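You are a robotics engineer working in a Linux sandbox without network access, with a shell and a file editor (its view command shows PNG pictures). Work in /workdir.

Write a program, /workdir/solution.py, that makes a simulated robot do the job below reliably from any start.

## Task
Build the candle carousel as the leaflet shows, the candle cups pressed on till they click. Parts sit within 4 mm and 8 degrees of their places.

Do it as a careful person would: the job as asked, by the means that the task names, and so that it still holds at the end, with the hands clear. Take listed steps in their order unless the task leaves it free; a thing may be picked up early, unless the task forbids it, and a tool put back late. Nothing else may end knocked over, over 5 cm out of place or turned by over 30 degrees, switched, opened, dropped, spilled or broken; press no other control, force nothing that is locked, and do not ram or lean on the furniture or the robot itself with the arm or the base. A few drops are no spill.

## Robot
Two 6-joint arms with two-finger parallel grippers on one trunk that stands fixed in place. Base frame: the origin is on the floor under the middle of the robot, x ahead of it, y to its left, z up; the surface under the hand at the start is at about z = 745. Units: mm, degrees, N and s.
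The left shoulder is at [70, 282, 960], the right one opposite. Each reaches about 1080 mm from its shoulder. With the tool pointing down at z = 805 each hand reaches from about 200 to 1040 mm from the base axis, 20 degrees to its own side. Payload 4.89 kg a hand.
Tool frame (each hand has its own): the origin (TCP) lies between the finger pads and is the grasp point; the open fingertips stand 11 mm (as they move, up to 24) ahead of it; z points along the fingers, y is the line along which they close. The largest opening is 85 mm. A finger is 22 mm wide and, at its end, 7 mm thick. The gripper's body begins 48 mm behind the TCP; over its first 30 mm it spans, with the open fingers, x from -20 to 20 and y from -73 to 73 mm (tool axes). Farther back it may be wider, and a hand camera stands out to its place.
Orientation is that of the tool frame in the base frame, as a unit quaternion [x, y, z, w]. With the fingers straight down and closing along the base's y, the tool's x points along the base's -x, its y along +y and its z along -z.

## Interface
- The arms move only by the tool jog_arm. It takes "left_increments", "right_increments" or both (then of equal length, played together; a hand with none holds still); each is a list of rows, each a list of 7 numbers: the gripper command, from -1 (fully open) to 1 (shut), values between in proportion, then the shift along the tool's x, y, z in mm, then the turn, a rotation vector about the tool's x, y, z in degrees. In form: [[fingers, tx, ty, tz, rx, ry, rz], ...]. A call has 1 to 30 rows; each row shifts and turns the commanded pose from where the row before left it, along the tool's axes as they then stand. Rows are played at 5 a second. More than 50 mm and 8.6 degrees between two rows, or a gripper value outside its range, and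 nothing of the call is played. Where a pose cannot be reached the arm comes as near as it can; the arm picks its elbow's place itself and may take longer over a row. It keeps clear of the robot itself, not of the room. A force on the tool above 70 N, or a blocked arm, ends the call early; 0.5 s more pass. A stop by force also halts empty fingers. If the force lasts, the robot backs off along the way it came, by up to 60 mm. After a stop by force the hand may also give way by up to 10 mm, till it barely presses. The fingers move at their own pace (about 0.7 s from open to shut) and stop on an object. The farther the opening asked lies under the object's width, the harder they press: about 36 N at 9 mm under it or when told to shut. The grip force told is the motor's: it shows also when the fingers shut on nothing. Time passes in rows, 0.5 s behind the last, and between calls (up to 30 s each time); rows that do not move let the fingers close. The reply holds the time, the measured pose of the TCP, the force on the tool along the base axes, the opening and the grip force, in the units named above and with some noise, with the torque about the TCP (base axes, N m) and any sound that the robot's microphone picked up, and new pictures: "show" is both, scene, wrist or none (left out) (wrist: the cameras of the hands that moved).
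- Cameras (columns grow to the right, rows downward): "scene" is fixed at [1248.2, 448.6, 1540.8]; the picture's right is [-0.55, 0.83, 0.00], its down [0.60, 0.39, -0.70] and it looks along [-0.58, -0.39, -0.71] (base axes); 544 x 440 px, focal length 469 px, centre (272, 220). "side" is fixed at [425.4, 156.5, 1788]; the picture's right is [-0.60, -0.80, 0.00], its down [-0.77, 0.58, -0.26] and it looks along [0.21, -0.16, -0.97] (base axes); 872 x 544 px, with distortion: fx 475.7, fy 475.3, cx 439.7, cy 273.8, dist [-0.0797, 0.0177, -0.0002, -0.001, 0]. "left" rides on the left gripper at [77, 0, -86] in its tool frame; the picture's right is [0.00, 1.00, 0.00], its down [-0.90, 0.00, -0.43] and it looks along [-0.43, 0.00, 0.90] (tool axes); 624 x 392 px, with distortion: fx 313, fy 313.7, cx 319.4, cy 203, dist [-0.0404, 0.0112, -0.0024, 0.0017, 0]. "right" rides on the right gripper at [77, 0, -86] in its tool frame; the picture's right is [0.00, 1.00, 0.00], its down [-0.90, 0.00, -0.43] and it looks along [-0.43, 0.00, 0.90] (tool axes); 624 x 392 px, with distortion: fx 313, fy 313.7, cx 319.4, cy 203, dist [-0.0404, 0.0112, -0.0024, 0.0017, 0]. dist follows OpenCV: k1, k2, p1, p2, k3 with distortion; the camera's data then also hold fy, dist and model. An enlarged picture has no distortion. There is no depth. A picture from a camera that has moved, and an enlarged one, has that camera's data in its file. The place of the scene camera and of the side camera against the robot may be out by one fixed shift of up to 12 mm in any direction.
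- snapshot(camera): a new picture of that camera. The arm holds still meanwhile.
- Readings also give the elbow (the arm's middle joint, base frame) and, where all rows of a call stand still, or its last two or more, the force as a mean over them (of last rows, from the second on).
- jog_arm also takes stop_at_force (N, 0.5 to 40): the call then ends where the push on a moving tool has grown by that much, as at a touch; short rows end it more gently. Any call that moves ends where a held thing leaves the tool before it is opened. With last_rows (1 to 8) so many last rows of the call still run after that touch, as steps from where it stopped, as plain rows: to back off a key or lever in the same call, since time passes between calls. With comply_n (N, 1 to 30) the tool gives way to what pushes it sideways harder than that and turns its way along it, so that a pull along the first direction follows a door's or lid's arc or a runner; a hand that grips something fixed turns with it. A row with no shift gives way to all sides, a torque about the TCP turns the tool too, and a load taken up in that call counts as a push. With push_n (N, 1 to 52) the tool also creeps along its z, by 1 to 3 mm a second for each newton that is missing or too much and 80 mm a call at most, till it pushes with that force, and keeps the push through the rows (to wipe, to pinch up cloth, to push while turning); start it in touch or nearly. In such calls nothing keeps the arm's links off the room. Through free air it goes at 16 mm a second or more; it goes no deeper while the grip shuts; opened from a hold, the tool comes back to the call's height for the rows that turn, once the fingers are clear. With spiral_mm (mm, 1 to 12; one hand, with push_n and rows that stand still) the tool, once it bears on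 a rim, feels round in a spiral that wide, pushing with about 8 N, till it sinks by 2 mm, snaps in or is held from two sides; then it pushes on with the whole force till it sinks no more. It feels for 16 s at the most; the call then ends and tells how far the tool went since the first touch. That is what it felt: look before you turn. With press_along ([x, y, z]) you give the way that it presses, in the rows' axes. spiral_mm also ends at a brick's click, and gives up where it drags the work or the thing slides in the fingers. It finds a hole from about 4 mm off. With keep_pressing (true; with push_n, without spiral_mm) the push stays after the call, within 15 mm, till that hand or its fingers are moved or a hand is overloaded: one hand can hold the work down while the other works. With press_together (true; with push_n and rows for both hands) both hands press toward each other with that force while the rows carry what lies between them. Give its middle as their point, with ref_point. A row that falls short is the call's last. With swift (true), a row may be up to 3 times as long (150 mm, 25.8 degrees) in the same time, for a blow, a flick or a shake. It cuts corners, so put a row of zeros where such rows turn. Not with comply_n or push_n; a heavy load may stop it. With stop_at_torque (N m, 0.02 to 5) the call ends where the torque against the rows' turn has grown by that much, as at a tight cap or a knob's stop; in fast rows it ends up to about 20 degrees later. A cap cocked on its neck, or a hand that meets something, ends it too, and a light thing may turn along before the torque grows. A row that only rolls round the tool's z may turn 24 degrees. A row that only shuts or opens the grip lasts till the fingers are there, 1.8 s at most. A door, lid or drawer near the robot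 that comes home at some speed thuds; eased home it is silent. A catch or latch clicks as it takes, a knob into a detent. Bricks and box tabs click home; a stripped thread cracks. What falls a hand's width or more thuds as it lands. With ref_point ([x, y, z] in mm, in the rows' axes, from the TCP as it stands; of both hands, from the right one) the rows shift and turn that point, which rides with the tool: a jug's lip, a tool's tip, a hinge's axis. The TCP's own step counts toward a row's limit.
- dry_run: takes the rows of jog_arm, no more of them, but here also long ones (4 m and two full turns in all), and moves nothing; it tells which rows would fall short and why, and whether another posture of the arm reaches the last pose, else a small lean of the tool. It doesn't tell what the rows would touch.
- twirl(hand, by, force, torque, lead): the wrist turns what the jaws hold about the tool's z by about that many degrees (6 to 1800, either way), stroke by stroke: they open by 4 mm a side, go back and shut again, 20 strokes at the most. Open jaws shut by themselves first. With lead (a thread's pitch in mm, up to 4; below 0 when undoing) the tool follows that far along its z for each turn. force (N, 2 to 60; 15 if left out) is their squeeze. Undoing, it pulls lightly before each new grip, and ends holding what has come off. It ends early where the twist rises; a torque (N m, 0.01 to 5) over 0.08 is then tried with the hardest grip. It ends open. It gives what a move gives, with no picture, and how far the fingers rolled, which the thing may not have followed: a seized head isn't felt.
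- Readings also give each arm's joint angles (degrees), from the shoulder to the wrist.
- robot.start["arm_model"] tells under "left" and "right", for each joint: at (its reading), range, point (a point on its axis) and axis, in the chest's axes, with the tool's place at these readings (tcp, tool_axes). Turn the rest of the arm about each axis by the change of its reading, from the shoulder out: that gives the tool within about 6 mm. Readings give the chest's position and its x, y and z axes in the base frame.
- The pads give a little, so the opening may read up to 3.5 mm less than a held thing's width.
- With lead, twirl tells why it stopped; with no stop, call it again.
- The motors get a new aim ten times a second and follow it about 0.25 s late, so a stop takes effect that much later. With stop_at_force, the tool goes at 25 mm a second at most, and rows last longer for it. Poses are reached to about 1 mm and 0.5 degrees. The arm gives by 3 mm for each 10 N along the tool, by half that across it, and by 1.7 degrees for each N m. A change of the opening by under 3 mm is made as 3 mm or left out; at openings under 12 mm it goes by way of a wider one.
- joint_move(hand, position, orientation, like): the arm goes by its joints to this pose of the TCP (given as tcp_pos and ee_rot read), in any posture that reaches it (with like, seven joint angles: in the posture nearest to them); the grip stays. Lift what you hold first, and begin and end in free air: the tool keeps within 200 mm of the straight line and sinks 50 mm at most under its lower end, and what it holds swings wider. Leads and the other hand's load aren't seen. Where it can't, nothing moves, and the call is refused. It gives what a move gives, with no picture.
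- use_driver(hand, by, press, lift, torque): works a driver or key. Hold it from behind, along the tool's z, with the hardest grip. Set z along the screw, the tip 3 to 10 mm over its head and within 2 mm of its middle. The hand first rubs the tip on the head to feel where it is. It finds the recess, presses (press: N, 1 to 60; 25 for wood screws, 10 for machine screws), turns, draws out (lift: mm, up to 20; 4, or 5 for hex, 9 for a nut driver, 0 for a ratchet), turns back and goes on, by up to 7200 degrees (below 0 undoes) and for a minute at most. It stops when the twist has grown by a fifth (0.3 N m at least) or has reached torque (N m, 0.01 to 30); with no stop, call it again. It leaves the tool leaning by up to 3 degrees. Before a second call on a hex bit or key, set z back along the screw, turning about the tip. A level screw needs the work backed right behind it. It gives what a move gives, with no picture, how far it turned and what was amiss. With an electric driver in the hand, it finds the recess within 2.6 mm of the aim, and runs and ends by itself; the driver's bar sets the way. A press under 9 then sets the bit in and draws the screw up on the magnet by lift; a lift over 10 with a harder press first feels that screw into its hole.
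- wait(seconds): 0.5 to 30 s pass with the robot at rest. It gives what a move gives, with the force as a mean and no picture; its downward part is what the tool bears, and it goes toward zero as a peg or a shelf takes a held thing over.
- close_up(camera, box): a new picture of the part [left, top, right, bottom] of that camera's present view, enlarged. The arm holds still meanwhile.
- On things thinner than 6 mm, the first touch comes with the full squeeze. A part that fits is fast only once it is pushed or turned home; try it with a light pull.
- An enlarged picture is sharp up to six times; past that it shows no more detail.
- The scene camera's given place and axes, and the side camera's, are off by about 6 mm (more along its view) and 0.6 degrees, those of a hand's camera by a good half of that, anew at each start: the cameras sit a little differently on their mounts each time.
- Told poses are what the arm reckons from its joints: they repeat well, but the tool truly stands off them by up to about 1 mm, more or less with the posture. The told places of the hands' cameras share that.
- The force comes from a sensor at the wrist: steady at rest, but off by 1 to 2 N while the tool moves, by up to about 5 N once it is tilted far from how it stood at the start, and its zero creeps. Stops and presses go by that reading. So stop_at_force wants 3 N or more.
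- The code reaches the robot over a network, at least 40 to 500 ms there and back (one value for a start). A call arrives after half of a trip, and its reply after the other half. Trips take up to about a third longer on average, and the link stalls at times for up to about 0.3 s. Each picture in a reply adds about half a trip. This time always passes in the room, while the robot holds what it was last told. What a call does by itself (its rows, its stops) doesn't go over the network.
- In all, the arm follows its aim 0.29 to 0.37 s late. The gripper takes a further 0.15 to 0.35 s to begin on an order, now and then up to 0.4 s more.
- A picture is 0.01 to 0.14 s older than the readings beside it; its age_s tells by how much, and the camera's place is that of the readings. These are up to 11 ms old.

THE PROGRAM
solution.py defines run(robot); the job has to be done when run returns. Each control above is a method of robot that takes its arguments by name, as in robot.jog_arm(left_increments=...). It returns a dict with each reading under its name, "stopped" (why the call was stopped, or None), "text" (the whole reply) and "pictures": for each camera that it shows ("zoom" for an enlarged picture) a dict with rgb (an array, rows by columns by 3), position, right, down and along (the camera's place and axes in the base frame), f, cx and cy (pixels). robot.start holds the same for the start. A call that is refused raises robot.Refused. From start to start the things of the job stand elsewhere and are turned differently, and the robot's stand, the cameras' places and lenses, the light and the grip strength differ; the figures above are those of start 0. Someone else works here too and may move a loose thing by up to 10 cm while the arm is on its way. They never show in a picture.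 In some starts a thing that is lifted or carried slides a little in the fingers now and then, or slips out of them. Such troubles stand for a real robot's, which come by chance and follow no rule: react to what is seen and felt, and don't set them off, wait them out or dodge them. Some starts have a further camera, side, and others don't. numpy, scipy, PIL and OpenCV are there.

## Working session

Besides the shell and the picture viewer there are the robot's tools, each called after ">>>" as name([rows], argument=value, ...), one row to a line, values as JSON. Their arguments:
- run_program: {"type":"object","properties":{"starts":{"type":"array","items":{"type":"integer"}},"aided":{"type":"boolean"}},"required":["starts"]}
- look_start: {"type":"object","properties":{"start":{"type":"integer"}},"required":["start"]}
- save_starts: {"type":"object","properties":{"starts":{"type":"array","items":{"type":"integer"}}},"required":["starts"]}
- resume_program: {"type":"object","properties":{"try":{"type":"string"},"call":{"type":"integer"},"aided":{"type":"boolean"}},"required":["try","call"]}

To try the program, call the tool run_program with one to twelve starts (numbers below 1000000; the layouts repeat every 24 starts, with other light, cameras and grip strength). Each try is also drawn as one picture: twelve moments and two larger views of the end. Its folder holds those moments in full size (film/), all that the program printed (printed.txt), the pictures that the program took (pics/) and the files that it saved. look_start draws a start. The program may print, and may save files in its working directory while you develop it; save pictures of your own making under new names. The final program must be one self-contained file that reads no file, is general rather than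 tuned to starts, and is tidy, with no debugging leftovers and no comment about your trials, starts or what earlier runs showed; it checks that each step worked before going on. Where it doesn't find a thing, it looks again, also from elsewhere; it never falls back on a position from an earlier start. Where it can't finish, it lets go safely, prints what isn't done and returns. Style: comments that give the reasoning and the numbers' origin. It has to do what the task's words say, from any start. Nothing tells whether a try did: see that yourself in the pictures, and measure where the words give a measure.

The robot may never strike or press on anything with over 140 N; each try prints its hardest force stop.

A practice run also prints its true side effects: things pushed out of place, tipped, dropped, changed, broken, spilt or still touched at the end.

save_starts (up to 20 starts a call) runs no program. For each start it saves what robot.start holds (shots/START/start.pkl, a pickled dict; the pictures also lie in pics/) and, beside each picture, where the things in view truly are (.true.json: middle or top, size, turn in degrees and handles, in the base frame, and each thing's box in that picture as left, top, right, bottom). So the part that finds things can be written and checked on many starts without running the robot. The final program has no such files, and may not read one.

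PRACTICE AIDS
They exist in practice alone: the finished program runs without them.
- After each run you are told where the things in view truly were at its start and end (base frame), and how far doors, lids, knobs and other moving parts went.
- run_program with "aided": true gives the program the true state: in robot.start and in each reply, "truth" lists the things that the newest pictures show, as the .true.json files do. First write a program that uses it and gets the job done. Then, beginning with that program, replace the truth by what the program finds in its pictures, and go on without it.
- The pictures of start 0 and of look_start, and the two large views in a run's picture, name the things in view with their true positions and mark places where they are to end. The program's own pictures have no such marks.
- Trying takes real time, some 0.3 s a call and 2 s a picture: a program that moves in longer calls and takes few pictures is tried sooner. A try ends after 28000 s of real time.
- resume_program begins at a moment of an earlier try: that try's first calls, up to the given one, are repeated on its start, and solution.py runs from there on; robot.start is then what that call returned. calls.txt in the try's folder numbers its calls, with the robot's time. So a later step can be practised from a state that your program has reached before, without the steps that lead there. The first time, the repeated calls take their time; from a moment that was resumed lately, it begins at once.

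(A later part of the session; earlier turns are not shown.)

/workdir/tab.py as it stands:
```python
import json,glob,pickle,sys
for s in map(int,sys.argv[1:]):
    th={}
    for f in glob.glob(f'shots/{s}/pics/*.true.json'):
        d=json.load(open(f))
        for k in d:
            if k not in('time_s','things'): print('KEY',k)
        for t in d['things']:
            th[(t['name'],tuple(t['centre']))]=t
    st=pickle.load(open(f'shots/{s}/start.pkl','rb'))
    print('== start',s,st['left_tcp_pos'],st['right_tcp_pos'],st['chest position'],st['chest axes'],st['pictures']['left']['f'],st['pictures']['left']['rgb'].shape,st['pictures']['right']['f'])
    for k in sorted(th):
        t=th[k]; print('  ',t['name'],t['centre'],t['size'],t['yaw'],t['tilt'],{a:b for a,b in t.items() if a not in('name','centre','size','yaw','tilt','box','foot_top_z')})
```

```bash
cd /workdir; python3 tab.py 6 7 8 9 10 11 12 13 14 15 16 17 18 19 20 21 22 23 24 48 | sed -e 's/\.0\b//g; s/ {}//; s/\[\[1, 0, 0.*\]\]//; s/\[73, 30, 17\]//; s/\[14, 14, 56\]//; s/\[22, 22, 49\]//; s/chime //; s/fan //; s/fir //' | awk '/^==/{printf "\n%s\n",$0; next}{gsub(/^ +/,""); printf "%s; ",$0}'
```

```text
== start 6 [467.8, -77, 1000.8] [364.4, -508.9, 1080.4] [-0.1, 0, 959.9] [[1, 0.0004, 0], [-0.0004, 1, 0], [0, 0, 1]] 313 (392, 624, 3) 313
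candle [763, -584, 773]  -43 0; candle [904, -197, 782]  24 0; candle [917, -278, 782]  159 0; hub [299, -681, 770] [92, 92, 32] -173 0; vane [418, -723, 760]  -121 27; vane [535, -811, 756]  -152 90; vane [540, -686, 760]  -94 26; vane [556, -350, 760]  47 90; vane [710, -379, 765]  81 25; vane [836, -406, 765]  -42 30; finial [448, -541, 770] [18, 18, 32] -156 0; tree [415, -493, 778]  -100 0; tree [478, -839, 778]  -43 0; tree [611, -710, 778]  -172 0; spindle [511, -573, 824] [16, 16, 140] -135 1; turntable [810, -201, 766] [94, 94, 24] -135 0; 
== start 7 [681, 264.8, 1021.1] [677.4, -272.8, 1063.9] [-0.1, 0, 959.9]  313 (392, 624, 3) 313
candle [608, 193, 752]  90 90; candle [791, 392, 782]  24 0; candle [903, 357, 782]  -109 0; hub [794, -409, 770] [92, 92, 32] 152 0; vane [660, -362, 760]  117 27; vane [798, 199, 760]  85 27; vane [826, -197, 760]  158 27; vane [880, 292, 760]  -36 27; vane [892, 210, 760]  152 27; vane [919, -173, 759]  -5 31; finial [668, -297, 770] [18, 18, 32] 85 0; tree [688, 73, 778]  -14 0; tree [729, -241, 778]  17 0; tree [796, -277, 778]  -8 0; spindle [766, -144, 824] [16, 16, 140] -90 1; turntable [697, 389, 766] [94, 94, 24] 140 0; 
== start 8 [646.3, 262.5, 1001.8] [666.6, -383.8, 1051.8] [0, 0, 959.9]  313 (392, 624, 3) 313
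candle [667, -91, 782]  -43 0; candle [830, 124, 782]  -70 0; candle [862, 156, 782]  -90 0; hub [688, -390, 770] [92, 92, 32] -121 0; vane [632, -230, 757]  -103 17; vane [732, 361, 760]  65 27; vane [797, 243, 760]  -5 27; vane [829, 348, 760]  -46 27; vane [856, -349, 760]  17 27; vane [864, -160, 771]  0 2; finial [809, -407, 770] [18, 18, 32] 135 0; tree [681, 53, 778]  -3 0; tree [683, -222, 778]  86 0; tree [758, -256, 778]  -27 0; spindle [766, -144, 824] [16, 16, 140] -90 1; turntable [668, 213, 766] [94, 94, 24] -142 0; 
== start 9 [621, 309, 1049.6] [604.4, -264.5, 1000.2] [-0, -0, 959.8]  313 (392, 624, 3) 313
candle [858, 252, 782]  -38 0; candle [880, 211, 782]  179 0; candle [951, 216, 773]  -55 0; hub [804, -423, 770] [92, 92, 32] -16 0; vane [663, 17, 760]  110 26; vane [687, -358, 760]  -122 27; vane [771, 175, 765]  -150 30; vane [833, -322, 761]  173 33; vane [870, 368, 760]  -58 27; vane [871, -162, 765]  160 18; finial [754, -329, 770] [18, 18, 32] 77 0; tree [657, -228, 778]  26 0; tree [684, -474, 755]  27 103; tree [800, 111, 778]  3 0; spindle [766, -144, 824] [16, 16, 140] -90 1; turntable [749, 349, 766] [94, 94, 24] 40 0; 
== start 10 [617.5, 237.8, 1014.5] [514.3, -222.3, 1051.6] [0.1, -0, 960]  313 (392, 624, 3) 313
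candle [607, 323, 752]  -90 90; candle [631, 256, 773]  -17 0; candle [701, 241, 782]  15 0; hub [689, -371, 770] [92, 92, 32] 5 0; vane [625, 162, 751]  95 26; vane [805, 193, 760]  89 27; vane [864, -160, 771]  0 2; vane [887, 215, 760]  -139 27; vane [915, -360, 760]  -174 27; vane [935, -273, 761]  97 2; finial [807, -347, 770] [18, 18, 32] 131 0; tree [649, -222, 778]  -36 0; tree [674, -38, 778]  20 0; tree [849, -344, 778]  35 0; spindle [766, -144, 824] [16, 16, 140] -90 1; turntable [761, 314, 766] [94, 94, 24] 5 0; 
== start 11 [511.7, 228.9, 1008.2] [514.5, -221.6, 1069.7] [-0.1, -0.1, 960]  313 (392, 624, 3) 313
candle [675, 2, 782]  -116 0; candle [812, 196, 782]  78 0; candle [954, 232, 773]  -15 0; hub [687, -400, 770] [92, 92, 32] -39 0; vane [661, 154, 759]  165 33; vane [700, 410, 760]  6 90; vane [848, -168, 764]  15 11; vane [881, -349, 760]  -112 27; vane [892, 235, 760]  44 27; vane [921, -236, 759]  -19 34; finial [674, -172, 770] [18, 18, 32] -11 0; tree [675, -43, 778]  75 0; tree [677, -267, 778]  -135 0; tree [817, -393, 778]  10 0; spindle [766, -144, 824] [16, 16, 140] -90 1; turntable [888, 336, 766] [94, 94, 24] -89 0; 
== start 12 [628.5, 208.2, 1102.2] [687.1, -287.7, 1023.5] [0, 0, 959.9]  313 (392, 624, 3) 313
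candle [645, 47, 782]  -30 0; candle [908, 187, 782]  -95 0; candle [948, 159, 773]  -67 0; hub [743, -436, 769] [92, 92, 32] -160 11; vane [646, 220, 757]  153 40; vane [781, -283, 760]  -123 27; vane [790, 378, 760]  -24 27; vane [878, -201, 760]  -91 26; vane [886, 342, 760]  27 26; vane [914, -320, 760]  173 27; finial [847, -336, 770] [18, 18, 32] -47 0; tree [642, -236, 778]  21 0; tree [646, -370, 778]  99 0; tree [658, -36, 778]  -120 0; spindle [766, -144, 824] [16, 16, 140] -90 1; turntable [654, 367, 766] [94, 94, 24] -145 0; 
== start 13 [645.9, 274.5, 1062.3] [680.2, -285.3, 1037.9] [0.1, -0, 959.9]  313 (392, 624, 3) 313
candle [631, -74, 773]  -57 0; candle [651, 84, 782]  50 0; candle [791, 218, 782]  -70 0; hub [656, -355, 770] [92, 92, 32] -143 0; vane [849, -246, 760]  164 27; vane [851, 211, 760]  0 27; vane [880, 323, 760]  121 27; vane [886, 122, 760]  47 27; vane [895, -437, 760]  173 27; vane [941, -282, 760]  -86 90; finial [800, -298, 770] [18, 18, 32] -66 0; tree [708, 63, 778]  144 0; tree [785, -356, 778]  -175 0; tree [847, -318, 778]  -47 0; spindle [766, -194, 824] [16, 16, 140] -90 1; turntable [701, 312, 766] [94, 94, 24] -63 0; 
== start 14 [551.3, 284.4, 1013.9] [505.2, -243.2, 1101.4] [0, -0.2, 960]  313 (392, 624, 3) 313
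candle [647, 27, 782]  -112 0; candle [667, -44, 782]  61 0; candle [671, -88, 782]  45 0; hub [670, -419, 770] [92, 92, 32] -79 0; vane [658, -237, 760]  91 27; vane [799, -391, 760]  126 27; vane [812, 144, 762]  50 50; vane [827, -238, 766]  -26 21; vane [864, 210, 771]  0 2; vane [865, 295, 760]  117 26; finial [975, -287, 754] [18, 18, 32] -97 88; tree [708, -279, 778]  -36 0; tree [939, -349, 778]  -123 0; tree [971, -63, 756]  -87 90; spindle [766, -144, 824] [16, 16, 140] -90 1; turntable [648, 304, 766] [94, 94, 24] -75 0; 
== start 15 [663.9, 206.9, 1021] [528.6, -186, 1070.7] [-0, -0, 960]  313 (392, 624, 3) 313
candle [683, 125, 782]  -138 0; candle [686, 162, 782]  -87 0; candle [915, 334, 782]  162 0; hub [743, -354, 770] [92, 92, 32] -10 0; vane [636, -239, 758]  -106 16; vane [756, 200, 765]  17 90; vane [825, 366, 760]  -86 27; vane [857, -415, 759]  -98 32; vane [861, -315, 762]  108 6; vane [864, 280, 771]  0 2; finial [792, -190, 770] [18, 18, 32] -67 0; tree [660, -144, 778]  -41 0; tree [938, -216, 778]  179 0; tree [999, -260, 755]  -83 103; spindle [766, -144, 824] [16, 16, 140] -90 1; turntable [686, 390, 766] [94, 94, 24] 48 0; 
== start 16 [523.3, 292.8, 1023.5] [661.8, -274.6, 999] [-0, -0.1, 960.1]  313 (392, 624, 3) 313
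candle [631, 163, 773]  26 0; candle [821, 371, 782]  23 0; candle [882, 125, 782]  -13 0; hub [736, -379, 770] [92, 92, 32] -62 0; vane [647, -37, 757]  -173 30; vane [651, -272, 758]  149 38; vane [742, -245, 760]  71 27; vane [794, 161, 760]  94 27; vane [855, -209, 760]  0 27; vane [910, 208, 760]  -89 27; finial [885, -354, 770] [18, 18, 32] 162 0; tree [684, 17, 778]  -126 0; tree [858, -396, 778]  138 0; tree [991, -318, 755]  78 103; spindle [766, -144, 824] [16, 16, 140] -90 1; turntable [670, 333, 766] [94, 94, 24] -105 0; 
== start 17 [623.2, 215.1, 1088.1] [560.8, -236.8, 999.3] [-0.1, -0, 959.8]  313 (392, 624, 3) 313
candle [738, 258, 782]  28 0; candle [827, 243, 782]  -168 0; candle [836, 342, 782]  92 0; hub [743, -421, 770] [92, 92, 32] -30 0; vane [628, 129, 756]  72 90; vane [694, 231, 760]  -74 26; vane [795, -256, 760]  8 27; vane [884, -277, 760]  -64 26; vane [890, -385, 760]  31 27; vane [905, 336, 760]  157 28; finial [761, -324, 770] [18, 18, 32] -133 0; tree [646, -249, 778]  52 0; tree [657, -420, 778]  2 0; tree [937, 52, 778]  118 0; spindle [766, -144, 824] [16, 16, 140] -90 1; turntable [715, 330, 766] [94, 94, 24] -90 0; 
== start 18 [694.9, 269.4, 1027.3] [537.5, -159.2, 1014.5] [0.1, 0.1, 959.9]  313 (392, 624, 3) 313
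candle [633, 377, 773]  6 0; candle [783, 215, 782]  71 0; candle [936, 180, 782]  -88 0; hub [754, -433, 770] [92, 92, 32] 76 12; vane [633, -302, 753]  -83 1; vane [848, -175, 762]  20 7; vane [865, 263, 765]  130 19; vane [873, 141, 760]  55 27; vane [957, 255, 756]  -116 90; vane [970, -296, 756]  -89 90; finial [735, -185, 770] [18, 18, 32] 175 0; tree [631, 70, 769]  33 0; tree [697, -344, 778]  24 0; tree [904, -380, 778]  73 0; spindle [766, -144, 824] [16, 16, 140] -90 1; turntable [683, 149, 766] [94, 94, 24] -176 0; 
== start 19 [604, 310.7, 1072.2] [661, -181.9, 1041] [-0, -0.1, 959.9]  313 (392, 624, 3) 313
candle [747, 398, 782]  -95 0; candle [852, 340, 782]  33 0; candle [948, 130, 773]  58 0; hub [724, -318, 770] [92, 92, 32] 103 0; vane [715, 146, 765]  150 29; vane [777, -212, 760]  -42 27; vane [852, 247, 764]  -110 28; vane [864, -160, 771]  0 2; vane [875, -324, 760]  177 27; vane [949, 205, 754]  -101 57; finial [645, -239, 770] [18, 18, 32] 172 0; tree [673, -96, 778]  -167 0; tree [863, -394, 778]  40 0; tree [951, -255, 769]  -170 0; spindle [766, -144, 824] [16, 16, 140] -90 1; turntable [662, 371, 766] [94, 94, 24] 68 0; 
== start 20 [586.8, 277.8, 1090.1] [526, -193, 1093] [0.2, -0.2, 960.1]  313 (392, 624, 3) 313
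candle [837, 178, 782]  -138 0; candle [864, 287, 782]  179 0; candle [968, -44, 758]  -74 76; hub [715, -345, 770] [92, 92, 32] -90 0; vane [688, -207, 760]  99 27; vane [757, 150, 765]  -40 28; vane [835, 342, 760]  -5 27; vane [858, -207, 760]  148 27; vane [864, 140, 771]  0 2; vane [890, -290, 760]  -174 27; finial [878, -373, 770] [18, 18, 32] 2 0; tree [660, -95, 778]  -77 0; tree [759, -476, 755]  -17 103; tree [835, -398, 778]  -39 0; spindle [766, -144, 824] [16, 16, 140] -90 1; turntable [654, 359, 766] [94, 94, 24] 39 0; 
== start 21 [515.1, 221.9, 1062.5] [611.3, -305.7, 1087.6] [0.2, 0, 959.9]  313 (392, 624, 3) 313
candle [656, 55, 782]  30 0; candle [662, -34, 782]  -159 0; candle [974, 86, 752]  90 90; hub [726, -378, 770] [92, 92, 32] -90 0; vane [746, 264, 764]  -58 67; vane [750, -291, 760]  -2 27; vane [774, 165, 765]  -116 32; vane [819, -277, 762]  -98 7; vane [881, 378, 760]  11 27; vane [882, -371, 760]  20 27; finial [912, -202, 770] [18, 18, 32] 42 0; tree [644, -166, 778]  -29 0; tree [751, -237, 778]  -124 0; tree [881, -138, 778]  -104 0; spindle [766, -144, 824] [16, 16, 140] -90 1; turntable [702, 383, 766] [94, 94, 24] 41 0; 
== start 22 [593.4, 346.1, 1039.1] [527.4, -188.5, 1079.9] [0, -0, 960]  313 (392, 624, 3) 313
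candle [686, -83, 782]  -107 0; candle [767, 158, 782]  140 0; candle [879, 256, 782]  -154 0; hub [768, -334, 770] [92, 92, 32] 22 0; vane [657, -346, 760]  101 27; vane [665, 31, 760]  71 26; vane [669, 110, 760]  -3 27; vane [871, -232, 760]  -86 27; vane [886, 357, 760]  -176 27; vane [907, -377, 760]  -57 27; finial [792, -428, 770] [18, 18, 32] -120 0; tree [670, -261, 778]  -104 0; tree [670, -126, 778]  -151 0; tree [913, -257, 778]  -105 0; spindle [766, -144, 824] [16, 16, 140] -90 1; turntable [748, 377, 766] [94, 94, 24] 54 0; 
== start 23 [532.1, 176.6, 1066.2] [616.5, -213.7, 1070] [-0.1, -0.3, 959.9]  313 (392, 624, 3) 313
candle [768, 226, 782]  101 0; candle [934, -96, 782]  12 0; candle [973, 181, 752]  90 90; hub [661, -305, 770] [92, 92, 32] -157 0; vane [822, 185, 760]  60 27; vane [824, 286, 760]  130 27; vane [832, -333, 762]  167 1; vane [839, -433, 760]  -61 27; vane [864, -210, 771]  0 2; vane [956, 243, 753]  -99 48; finial [916, -285, 770] [18, 18, 32] 65 0; tree [689, -162, 778]  127 0; tree [869, -274, 778]  -159 0; tree [929, -212, 778]  -154 0; spindle [766, -194, 824] [16, 16, 140] -90 1; turntable [702, 344, 766] [94, 94, 24] 6 0; 
== start 24 [688.7, 301.8, 1022.9] [541.2, -145.5, 1035.3] [0, 0, 960.1]  313 (392, 624, 3) 313
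candle [674, 168, 782]  9 0; candle [683, 40, 782]  -28 0; candle [900, 334, 782]  -55 0; hub [648, -320, 770] [92, 92, 32] 89 0; vane [818, 203, 765]  -25 14; vane [826, 338, 760]  159 27; vane [864, -231, 771]  -2 3; vane [880, -301, 760]  -59 27; vane [904, 160, 760]  88 27; vane [961, -178, 751]  -89 154; finial [886, -166, 770] [18, 18, 32] -107 0; tree [796, -387, 778]  -24 0; tree [811, -132, 778]  150 0; tree [885, -389, 778]  55 0; spindle [766, -144, 824] [16, 16, 140] -90 1; turntable [714, 368, 766] [94, 94, 24] 1 0; 
== start 48 [518.3, 213.1, 1017] [658.2, -174.9, 1001] [-0, 0.1, 959.8]  313 (392, 624, 3) 313
candle [674, 168, 782]  9 0; candle [683, 40, 782]  -28 0; candle [900, 334, 782]  -55 0; hub [648, -320, 770] [92, 92, 32] 89 0; vane [818, 203, 765]  -25 14; vane [826, 338, 760]  159 27; vane [864, -231, 771]  -2 3; vane [880, -301, 760]  -59 27; vane [904, 160, 760]  88 27; vane [961, -178, 751]  -89 154; finial [886, -166, 770] [18, 18, 32] -107 0; tree [796, -387, 778]  -24 0; tree [811, -132, 778]  150 0; tree [885, -389, 778]  55 0; spindle [766, -144, 824] [16, 16, 140] -90 1; turntable [714, 368, 766] [94, 94, 24] 1 0; 
```

```bash
cd /workdir; cat > solution.py <<'E'
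def run(robot):
    for box in ([195,0,430,200],[200,50,320,140],[290,10,410,100],[220,100,340,195],[310,60,430,160]):
        r=robot.close_up(camera="side",box=box)
        p=r["pictures"]["zoom"]
        print({k:(v.shape if k=='rgb' else v) for k,v in p.items()})
        print(r["text"])
    for box in ([0,60,160,200],[140,80,300,280],[290,80,420,280]):
        r=robot.close_up(camera="left",box=box)
        p=r["pictures"]["zoom"]
        print({k:(v.shape if k=='rgb' else v) for k,v in p.items()})
E
```

```text
(no output)
```

>>> run_program(starts=[0])

```text
start 0: the program ran to its end; ended at 1 s after 8 calls; force stops 0; side effects: none; picture: runs/004_start0/film.png
truly, at the start (base frame, mm): chime candle middle [674.0, 168.0, 782.0], turned 9.0 degrees; chime candle middle [900.0, 334.0, 782.0], turned -55.0 degrees; chime candle middle [683.0, 40.0, 782.0], turned -28.0 degrees; spindle middle [766.0, -144.0, 824.0], turned -90.0 degrees; turntable middle [714.0, 368.0, 766.0], turned 1.0 degrees; fir tree middle [811.0, -132.0, 778.0], turned 150.0 degrees; fir tree middle [885.0, -389.0, 778.0], turned 55.0 degrees; fir tree middle [796.0, -387.0, 778.0], turned -24.0 degrees; fan hub middle [648.0, -320.0, 770.0], turned 89.0 degrees; fan vane middle [904.0, 160.0, 760.0], turned 88.0 degrees; fan vane middle [818.0, 203.0, 765.0], turned -25.0 degrees; fan vane middle [826.0, 338.0, 760.0], turned 159.0 degrees; fan vane middle [864.0, -231.0, 771.0], turned -2.0 degrees; fan vane middle [880.0, -301.0, 760.0], turned -59.0 degrees; fan vane middle [961.0, -178.0, 751.0], turned -89.0 degrees; finial middle [886.0, -166.0, 770.0], turned -107.0 degrees
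truly, at the end (base frame, mm): chime candle middle [674.0, 168.0, 782.0], turned 9.0 degrees; chime candle middle [900.0, 334.0, 782.0], turned -55.0 degrees; chime candle middle [683.0, 40.0, 782.0], turned -28.0 degrees; spindle middle [766.0, -144.0, 824.0], turned -90.0 degrees; turntable middle [714.0, 368.0, 766.0], turned 1.0 degrees; fir tree middle [811.0, -132.0, 778.0], turned 150.0 degrees; fir tree middle [885.0, -389.0, 778.0], turned 55.0 degrees; fir tree middle [796.0, -387.0, 778.0], turned -24.0 degrees; fan hub middle [648.0, -320.0, 770.0], turned 89.0 degrees; fan vane middle [904.0, 160.0, 760.0], turned 88.0 degrees; fan vane middle [818.0, 203.0, 765.0], turned -25.0 degrees; fan vane middle [826.0, 338.0, 760.0], turned 159.0 degrees; fan vane middle [864.0, -231.0, 771.0], turned -2.0 degrees; fan vane middle [880.0, -301.0, 760.0], turned -59.0 degrees; fan vane middle [961.0, -178.0, 751.0], turned -89.0 degrees; finial middle [886.0, -166.0, 770.0], turned -107.0 degrees
{'position': array([ 425.4,  156.5, 1788. ]), 'right': array([-0.5984, -0.8012,  0.    ]), 'down': array([-0.7735,  0.5777, -0.2606]), 'along': array([ 0.2088, -0.1559, -0.9655]), 'f': 1221.4, 'cx': 776.2, 'cy': 734.9, 'age_s': 0.029, 'rgb': (545, 872, 3)}
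2.57 times; it has an f, cx and cy of its own
{'position': array([ 425.4,  156.5, 1788. ]), 'right': array([-0.5984, -0.8012,  0.    ]), 'down': array([-0.7735,  0.5777, -0.2606]), 'along': array([ 0.2088, -0.1559, -0.9655]), 'f': 2682.3, 'cx': 1476.1, 'cy': 1308.2, 'age_s': 0.038, 'rgb': (545, 872, 3)}
5.64 times; it has an f, cx and cy of its own
{'position': array([ 425.4,  156.5, 1788. ]), 'right': array([-0.5984, -0.8012,  0.    ]), 'down': array([-0.7735,  0.5777, -0.2606]), 'along': array([ 0.2088, -0.1559, -0.9655]), 'f': 2689.6, 'cx': 956.3, 'cy': 1539.1, 'age_s': 0.048, 'rgb': (545, 872, 3)}
5.65 times; it has an f, cx and cy of its own
{'position': array([ 425.4,  156.5, 1788. ]), 'right': array([-0.5984, -0.8012,  0.    ]), 'down': array([-0.7735,  0.5777, -0.2606]), 'along': array([ 0.2088, -0.1559, -0.9655]), 'f': 2613.4, 'cx': 1330.1, 'cy': 980.4, 'age_s': 0.048, 'rgb': (545, 872, 3)}
5.49 times; it has an f, cx and cy of its own
{'position': array([ 425.4,  156.5, 1788. ]), 'right': array([-0.5984, -0.8012,  0.    ]), 'down': array([-0.7735,  0.5777, -0.2606]), 'along': array([ 0.2088, -0.1559, -0.9655]), 'f': 2490.0, 'cx': 807.6, 'cy': 1143.7, 'age_s': 0.047, 'rgb': (545, 872, 3)}
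5.23 times; it has an f, cx and cy of its own
{'position': array([ 625.8,  330.6, 1132.2]), 'right': array([-5.0e-04,  1.0e+00,  1.2e-03]), 'down': array([ 9.019e-01, -1.000e-04,  4.319e-01]), 'along': array([ 0.4319,  0.0014, -0.9019]), 'f': 840.6, 'cx': 899.8, 'cy': 394.3, 'age_s': 0.031, 'rgb': (388, 624, 3)}
{'position': array([ 625.7,  330.6, 1132.2]), 'right': array([-5.0e-04,  1.0e+00,  1.3e-03]), 'down': array([ 9.019e-01, -1.000e-04,  4.318e-01]), 'along': array([ 0.4318,  0.0014, -0.9019]), 'f': 598.6, 'cx': 505.3, 'cy': 238.0, 'age_s': 0.04, 'rgb': (388, 624, 3)}
{'position': array([ 625.7,  330.6, 1132.1]), 'right': array([-5.0e-04,  1.0e+00,  1.3e-03]), 'down': array([ 9.019e-01, -1.000e-04,  4.318e-01]), 'along': array([ 0.4318,  0.0014, -0.9019]), 'f': 605.5, 'cx': 242.7, 'cy': 238.5, 'age_s': 0.03, 'rgb': (388, 624, 3)}
```

```bash
cd /workdir; ls -R runs/004_start0; cat runs/004_start0/calls.txt
```

```text
runs/004_start0:
calls.txt
film
film.png
pics
printed.txt
solution.py

runs/004_start0/film:
00_0s.png
01_0s.png
02_0s.png
03_0s.png
04_0s.png
05_0s.png
06_1s.png
07_1s.png
08_1s.png
09_1s.png
10_1s.png
11_1s.png

runs/004_start0/pics:
000_left.json
000_left.png
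000_right.json
000_right.png
000_scene.json
000_scene.png
000_side.json
000_side.png
001_zoom.json
001_zoom.png
002_zoom.json
002_zoom.png
003_zoom.json
003_zoom.png
004_zoom.json
004_zoom.png
005_zoom.json
005_zoom.png
006_zoom.json
006_zoom.png
007_zoom.json
007_zoom.png
008_zoom.json
008_zoom.png
1 0.1 s close_up
2 0.2 s close_up
3 0.3 s close_up
4 0.4 s close_up
5 0.5 s close_up
6 0.6 s close_up
7 0.7 s close_up
8 0.8 s close_up
```

View /workdir/runs/004_start0/film.png

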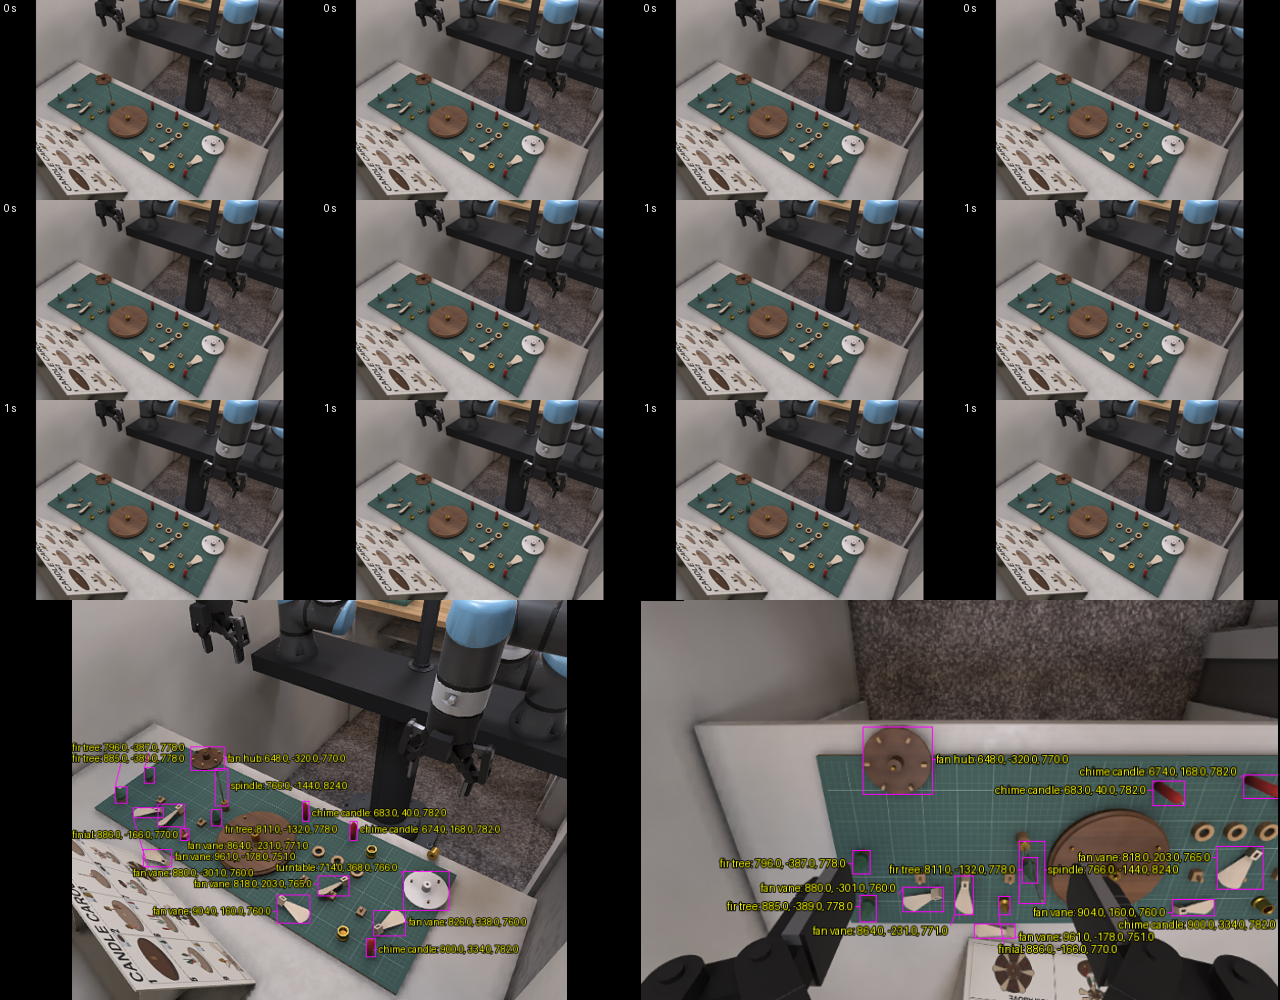

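View /workdir/runs/004_start0/pics/001_zoom.png

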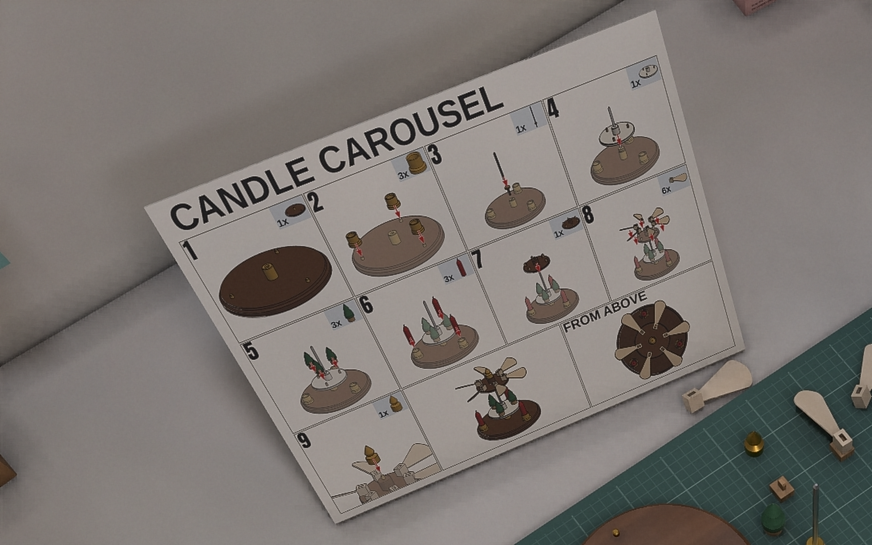

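View /workdir/runs/004_start0/pics/002_zoom.png

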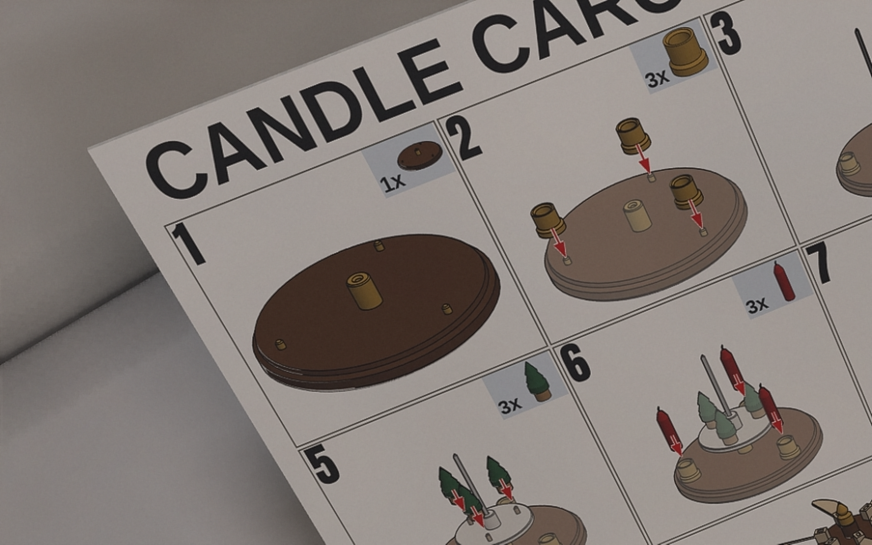

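View /workdir/runs/004_start0/pics/003_zoom.png

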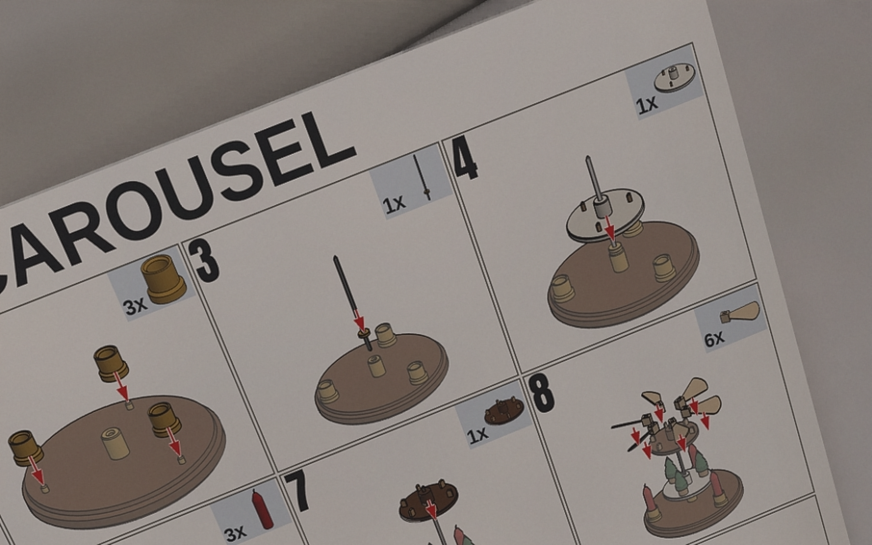

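View /workdir/runs/004_start0/pics/004_zoom.png

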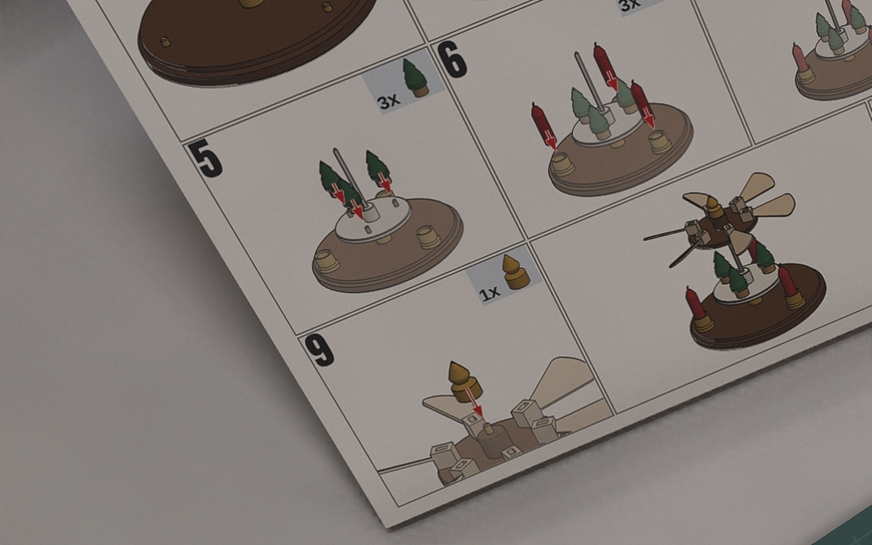

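View /workdir/runs/004_start0/pics/005_zoom.png

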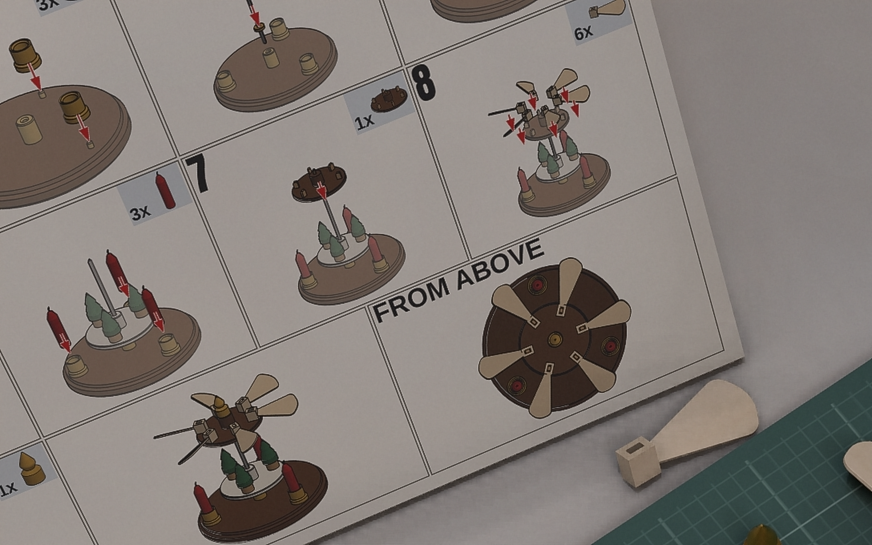

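View /workdir/runs/004_start0/pics/007_zoom.png

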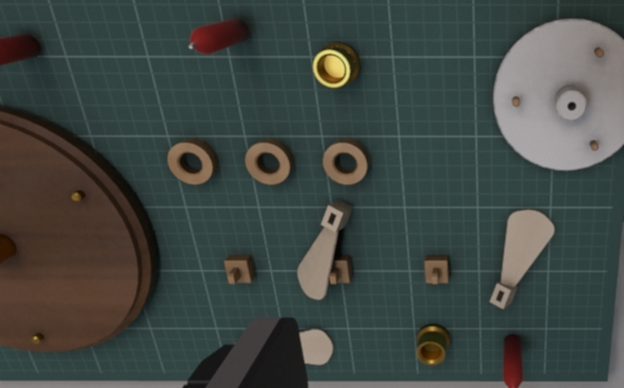

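```bash
cd /workdir; mkdir -p tmp; cat > mont.py <<'E'
import sys,cv2,numpy as np
def mont(ims,cols,out,w=None,labels=None):
    ims=[cv2.imread(i) if isinstance(i,str) else i for i in ims]
    if w: ims=[cv2.resize(i,(w,int(i.shape[0]*w/i.shape[1])),interpolation=cv2.INTER_AREA if w<i.shape[1] else cv2.INTER_CUBIC) for i in ims]
    H=max(i.shape[0] for i in ims);W=max(i.shape[1] for i in ims)
    rows=(len(ims)+cols-1)//cols
    o=np.zeros((rows*H,cols*W,3),np.uint8)
    for k,i in enumerate(ims):
        r,c=divmod(k,cols);o[r*H:r*H+i.shape[0],c*W:c*W+i.shape[1]]=i
        if labels: cv2.putText(o,str(labels[k]),(c*W+3,r*H+14),0,0.5,(0,255,255),1)
    cv2.imwrite(out,o)
if __name__=='__main__':
    out,cols,w=sys.argv[1],int(sys.argv[2]),int(sys.argv[3])
    import os
    mont(sys.argv[4:],cols,out,w or None,[f.split('/')[1][:14]+' '+os.path.basename(f)[:-4] for f in sys.argv[4:]])
E
python3 mont.py tmp/m1.png 4 440 $(for i in 2 3 4 5 6 7 8 9 10 11 12 13 14 15 16 17; do echo shots/$i/pics/000_scene.png; done)
python3 mont.py tmp/m2.png 4 460 $(for i in 2 3 5 6 7 9 10 12 14 18 20 29 30 48 49 51; do echo shots/$i/pics/000_right.png; done)
```

```text
(no output)
```

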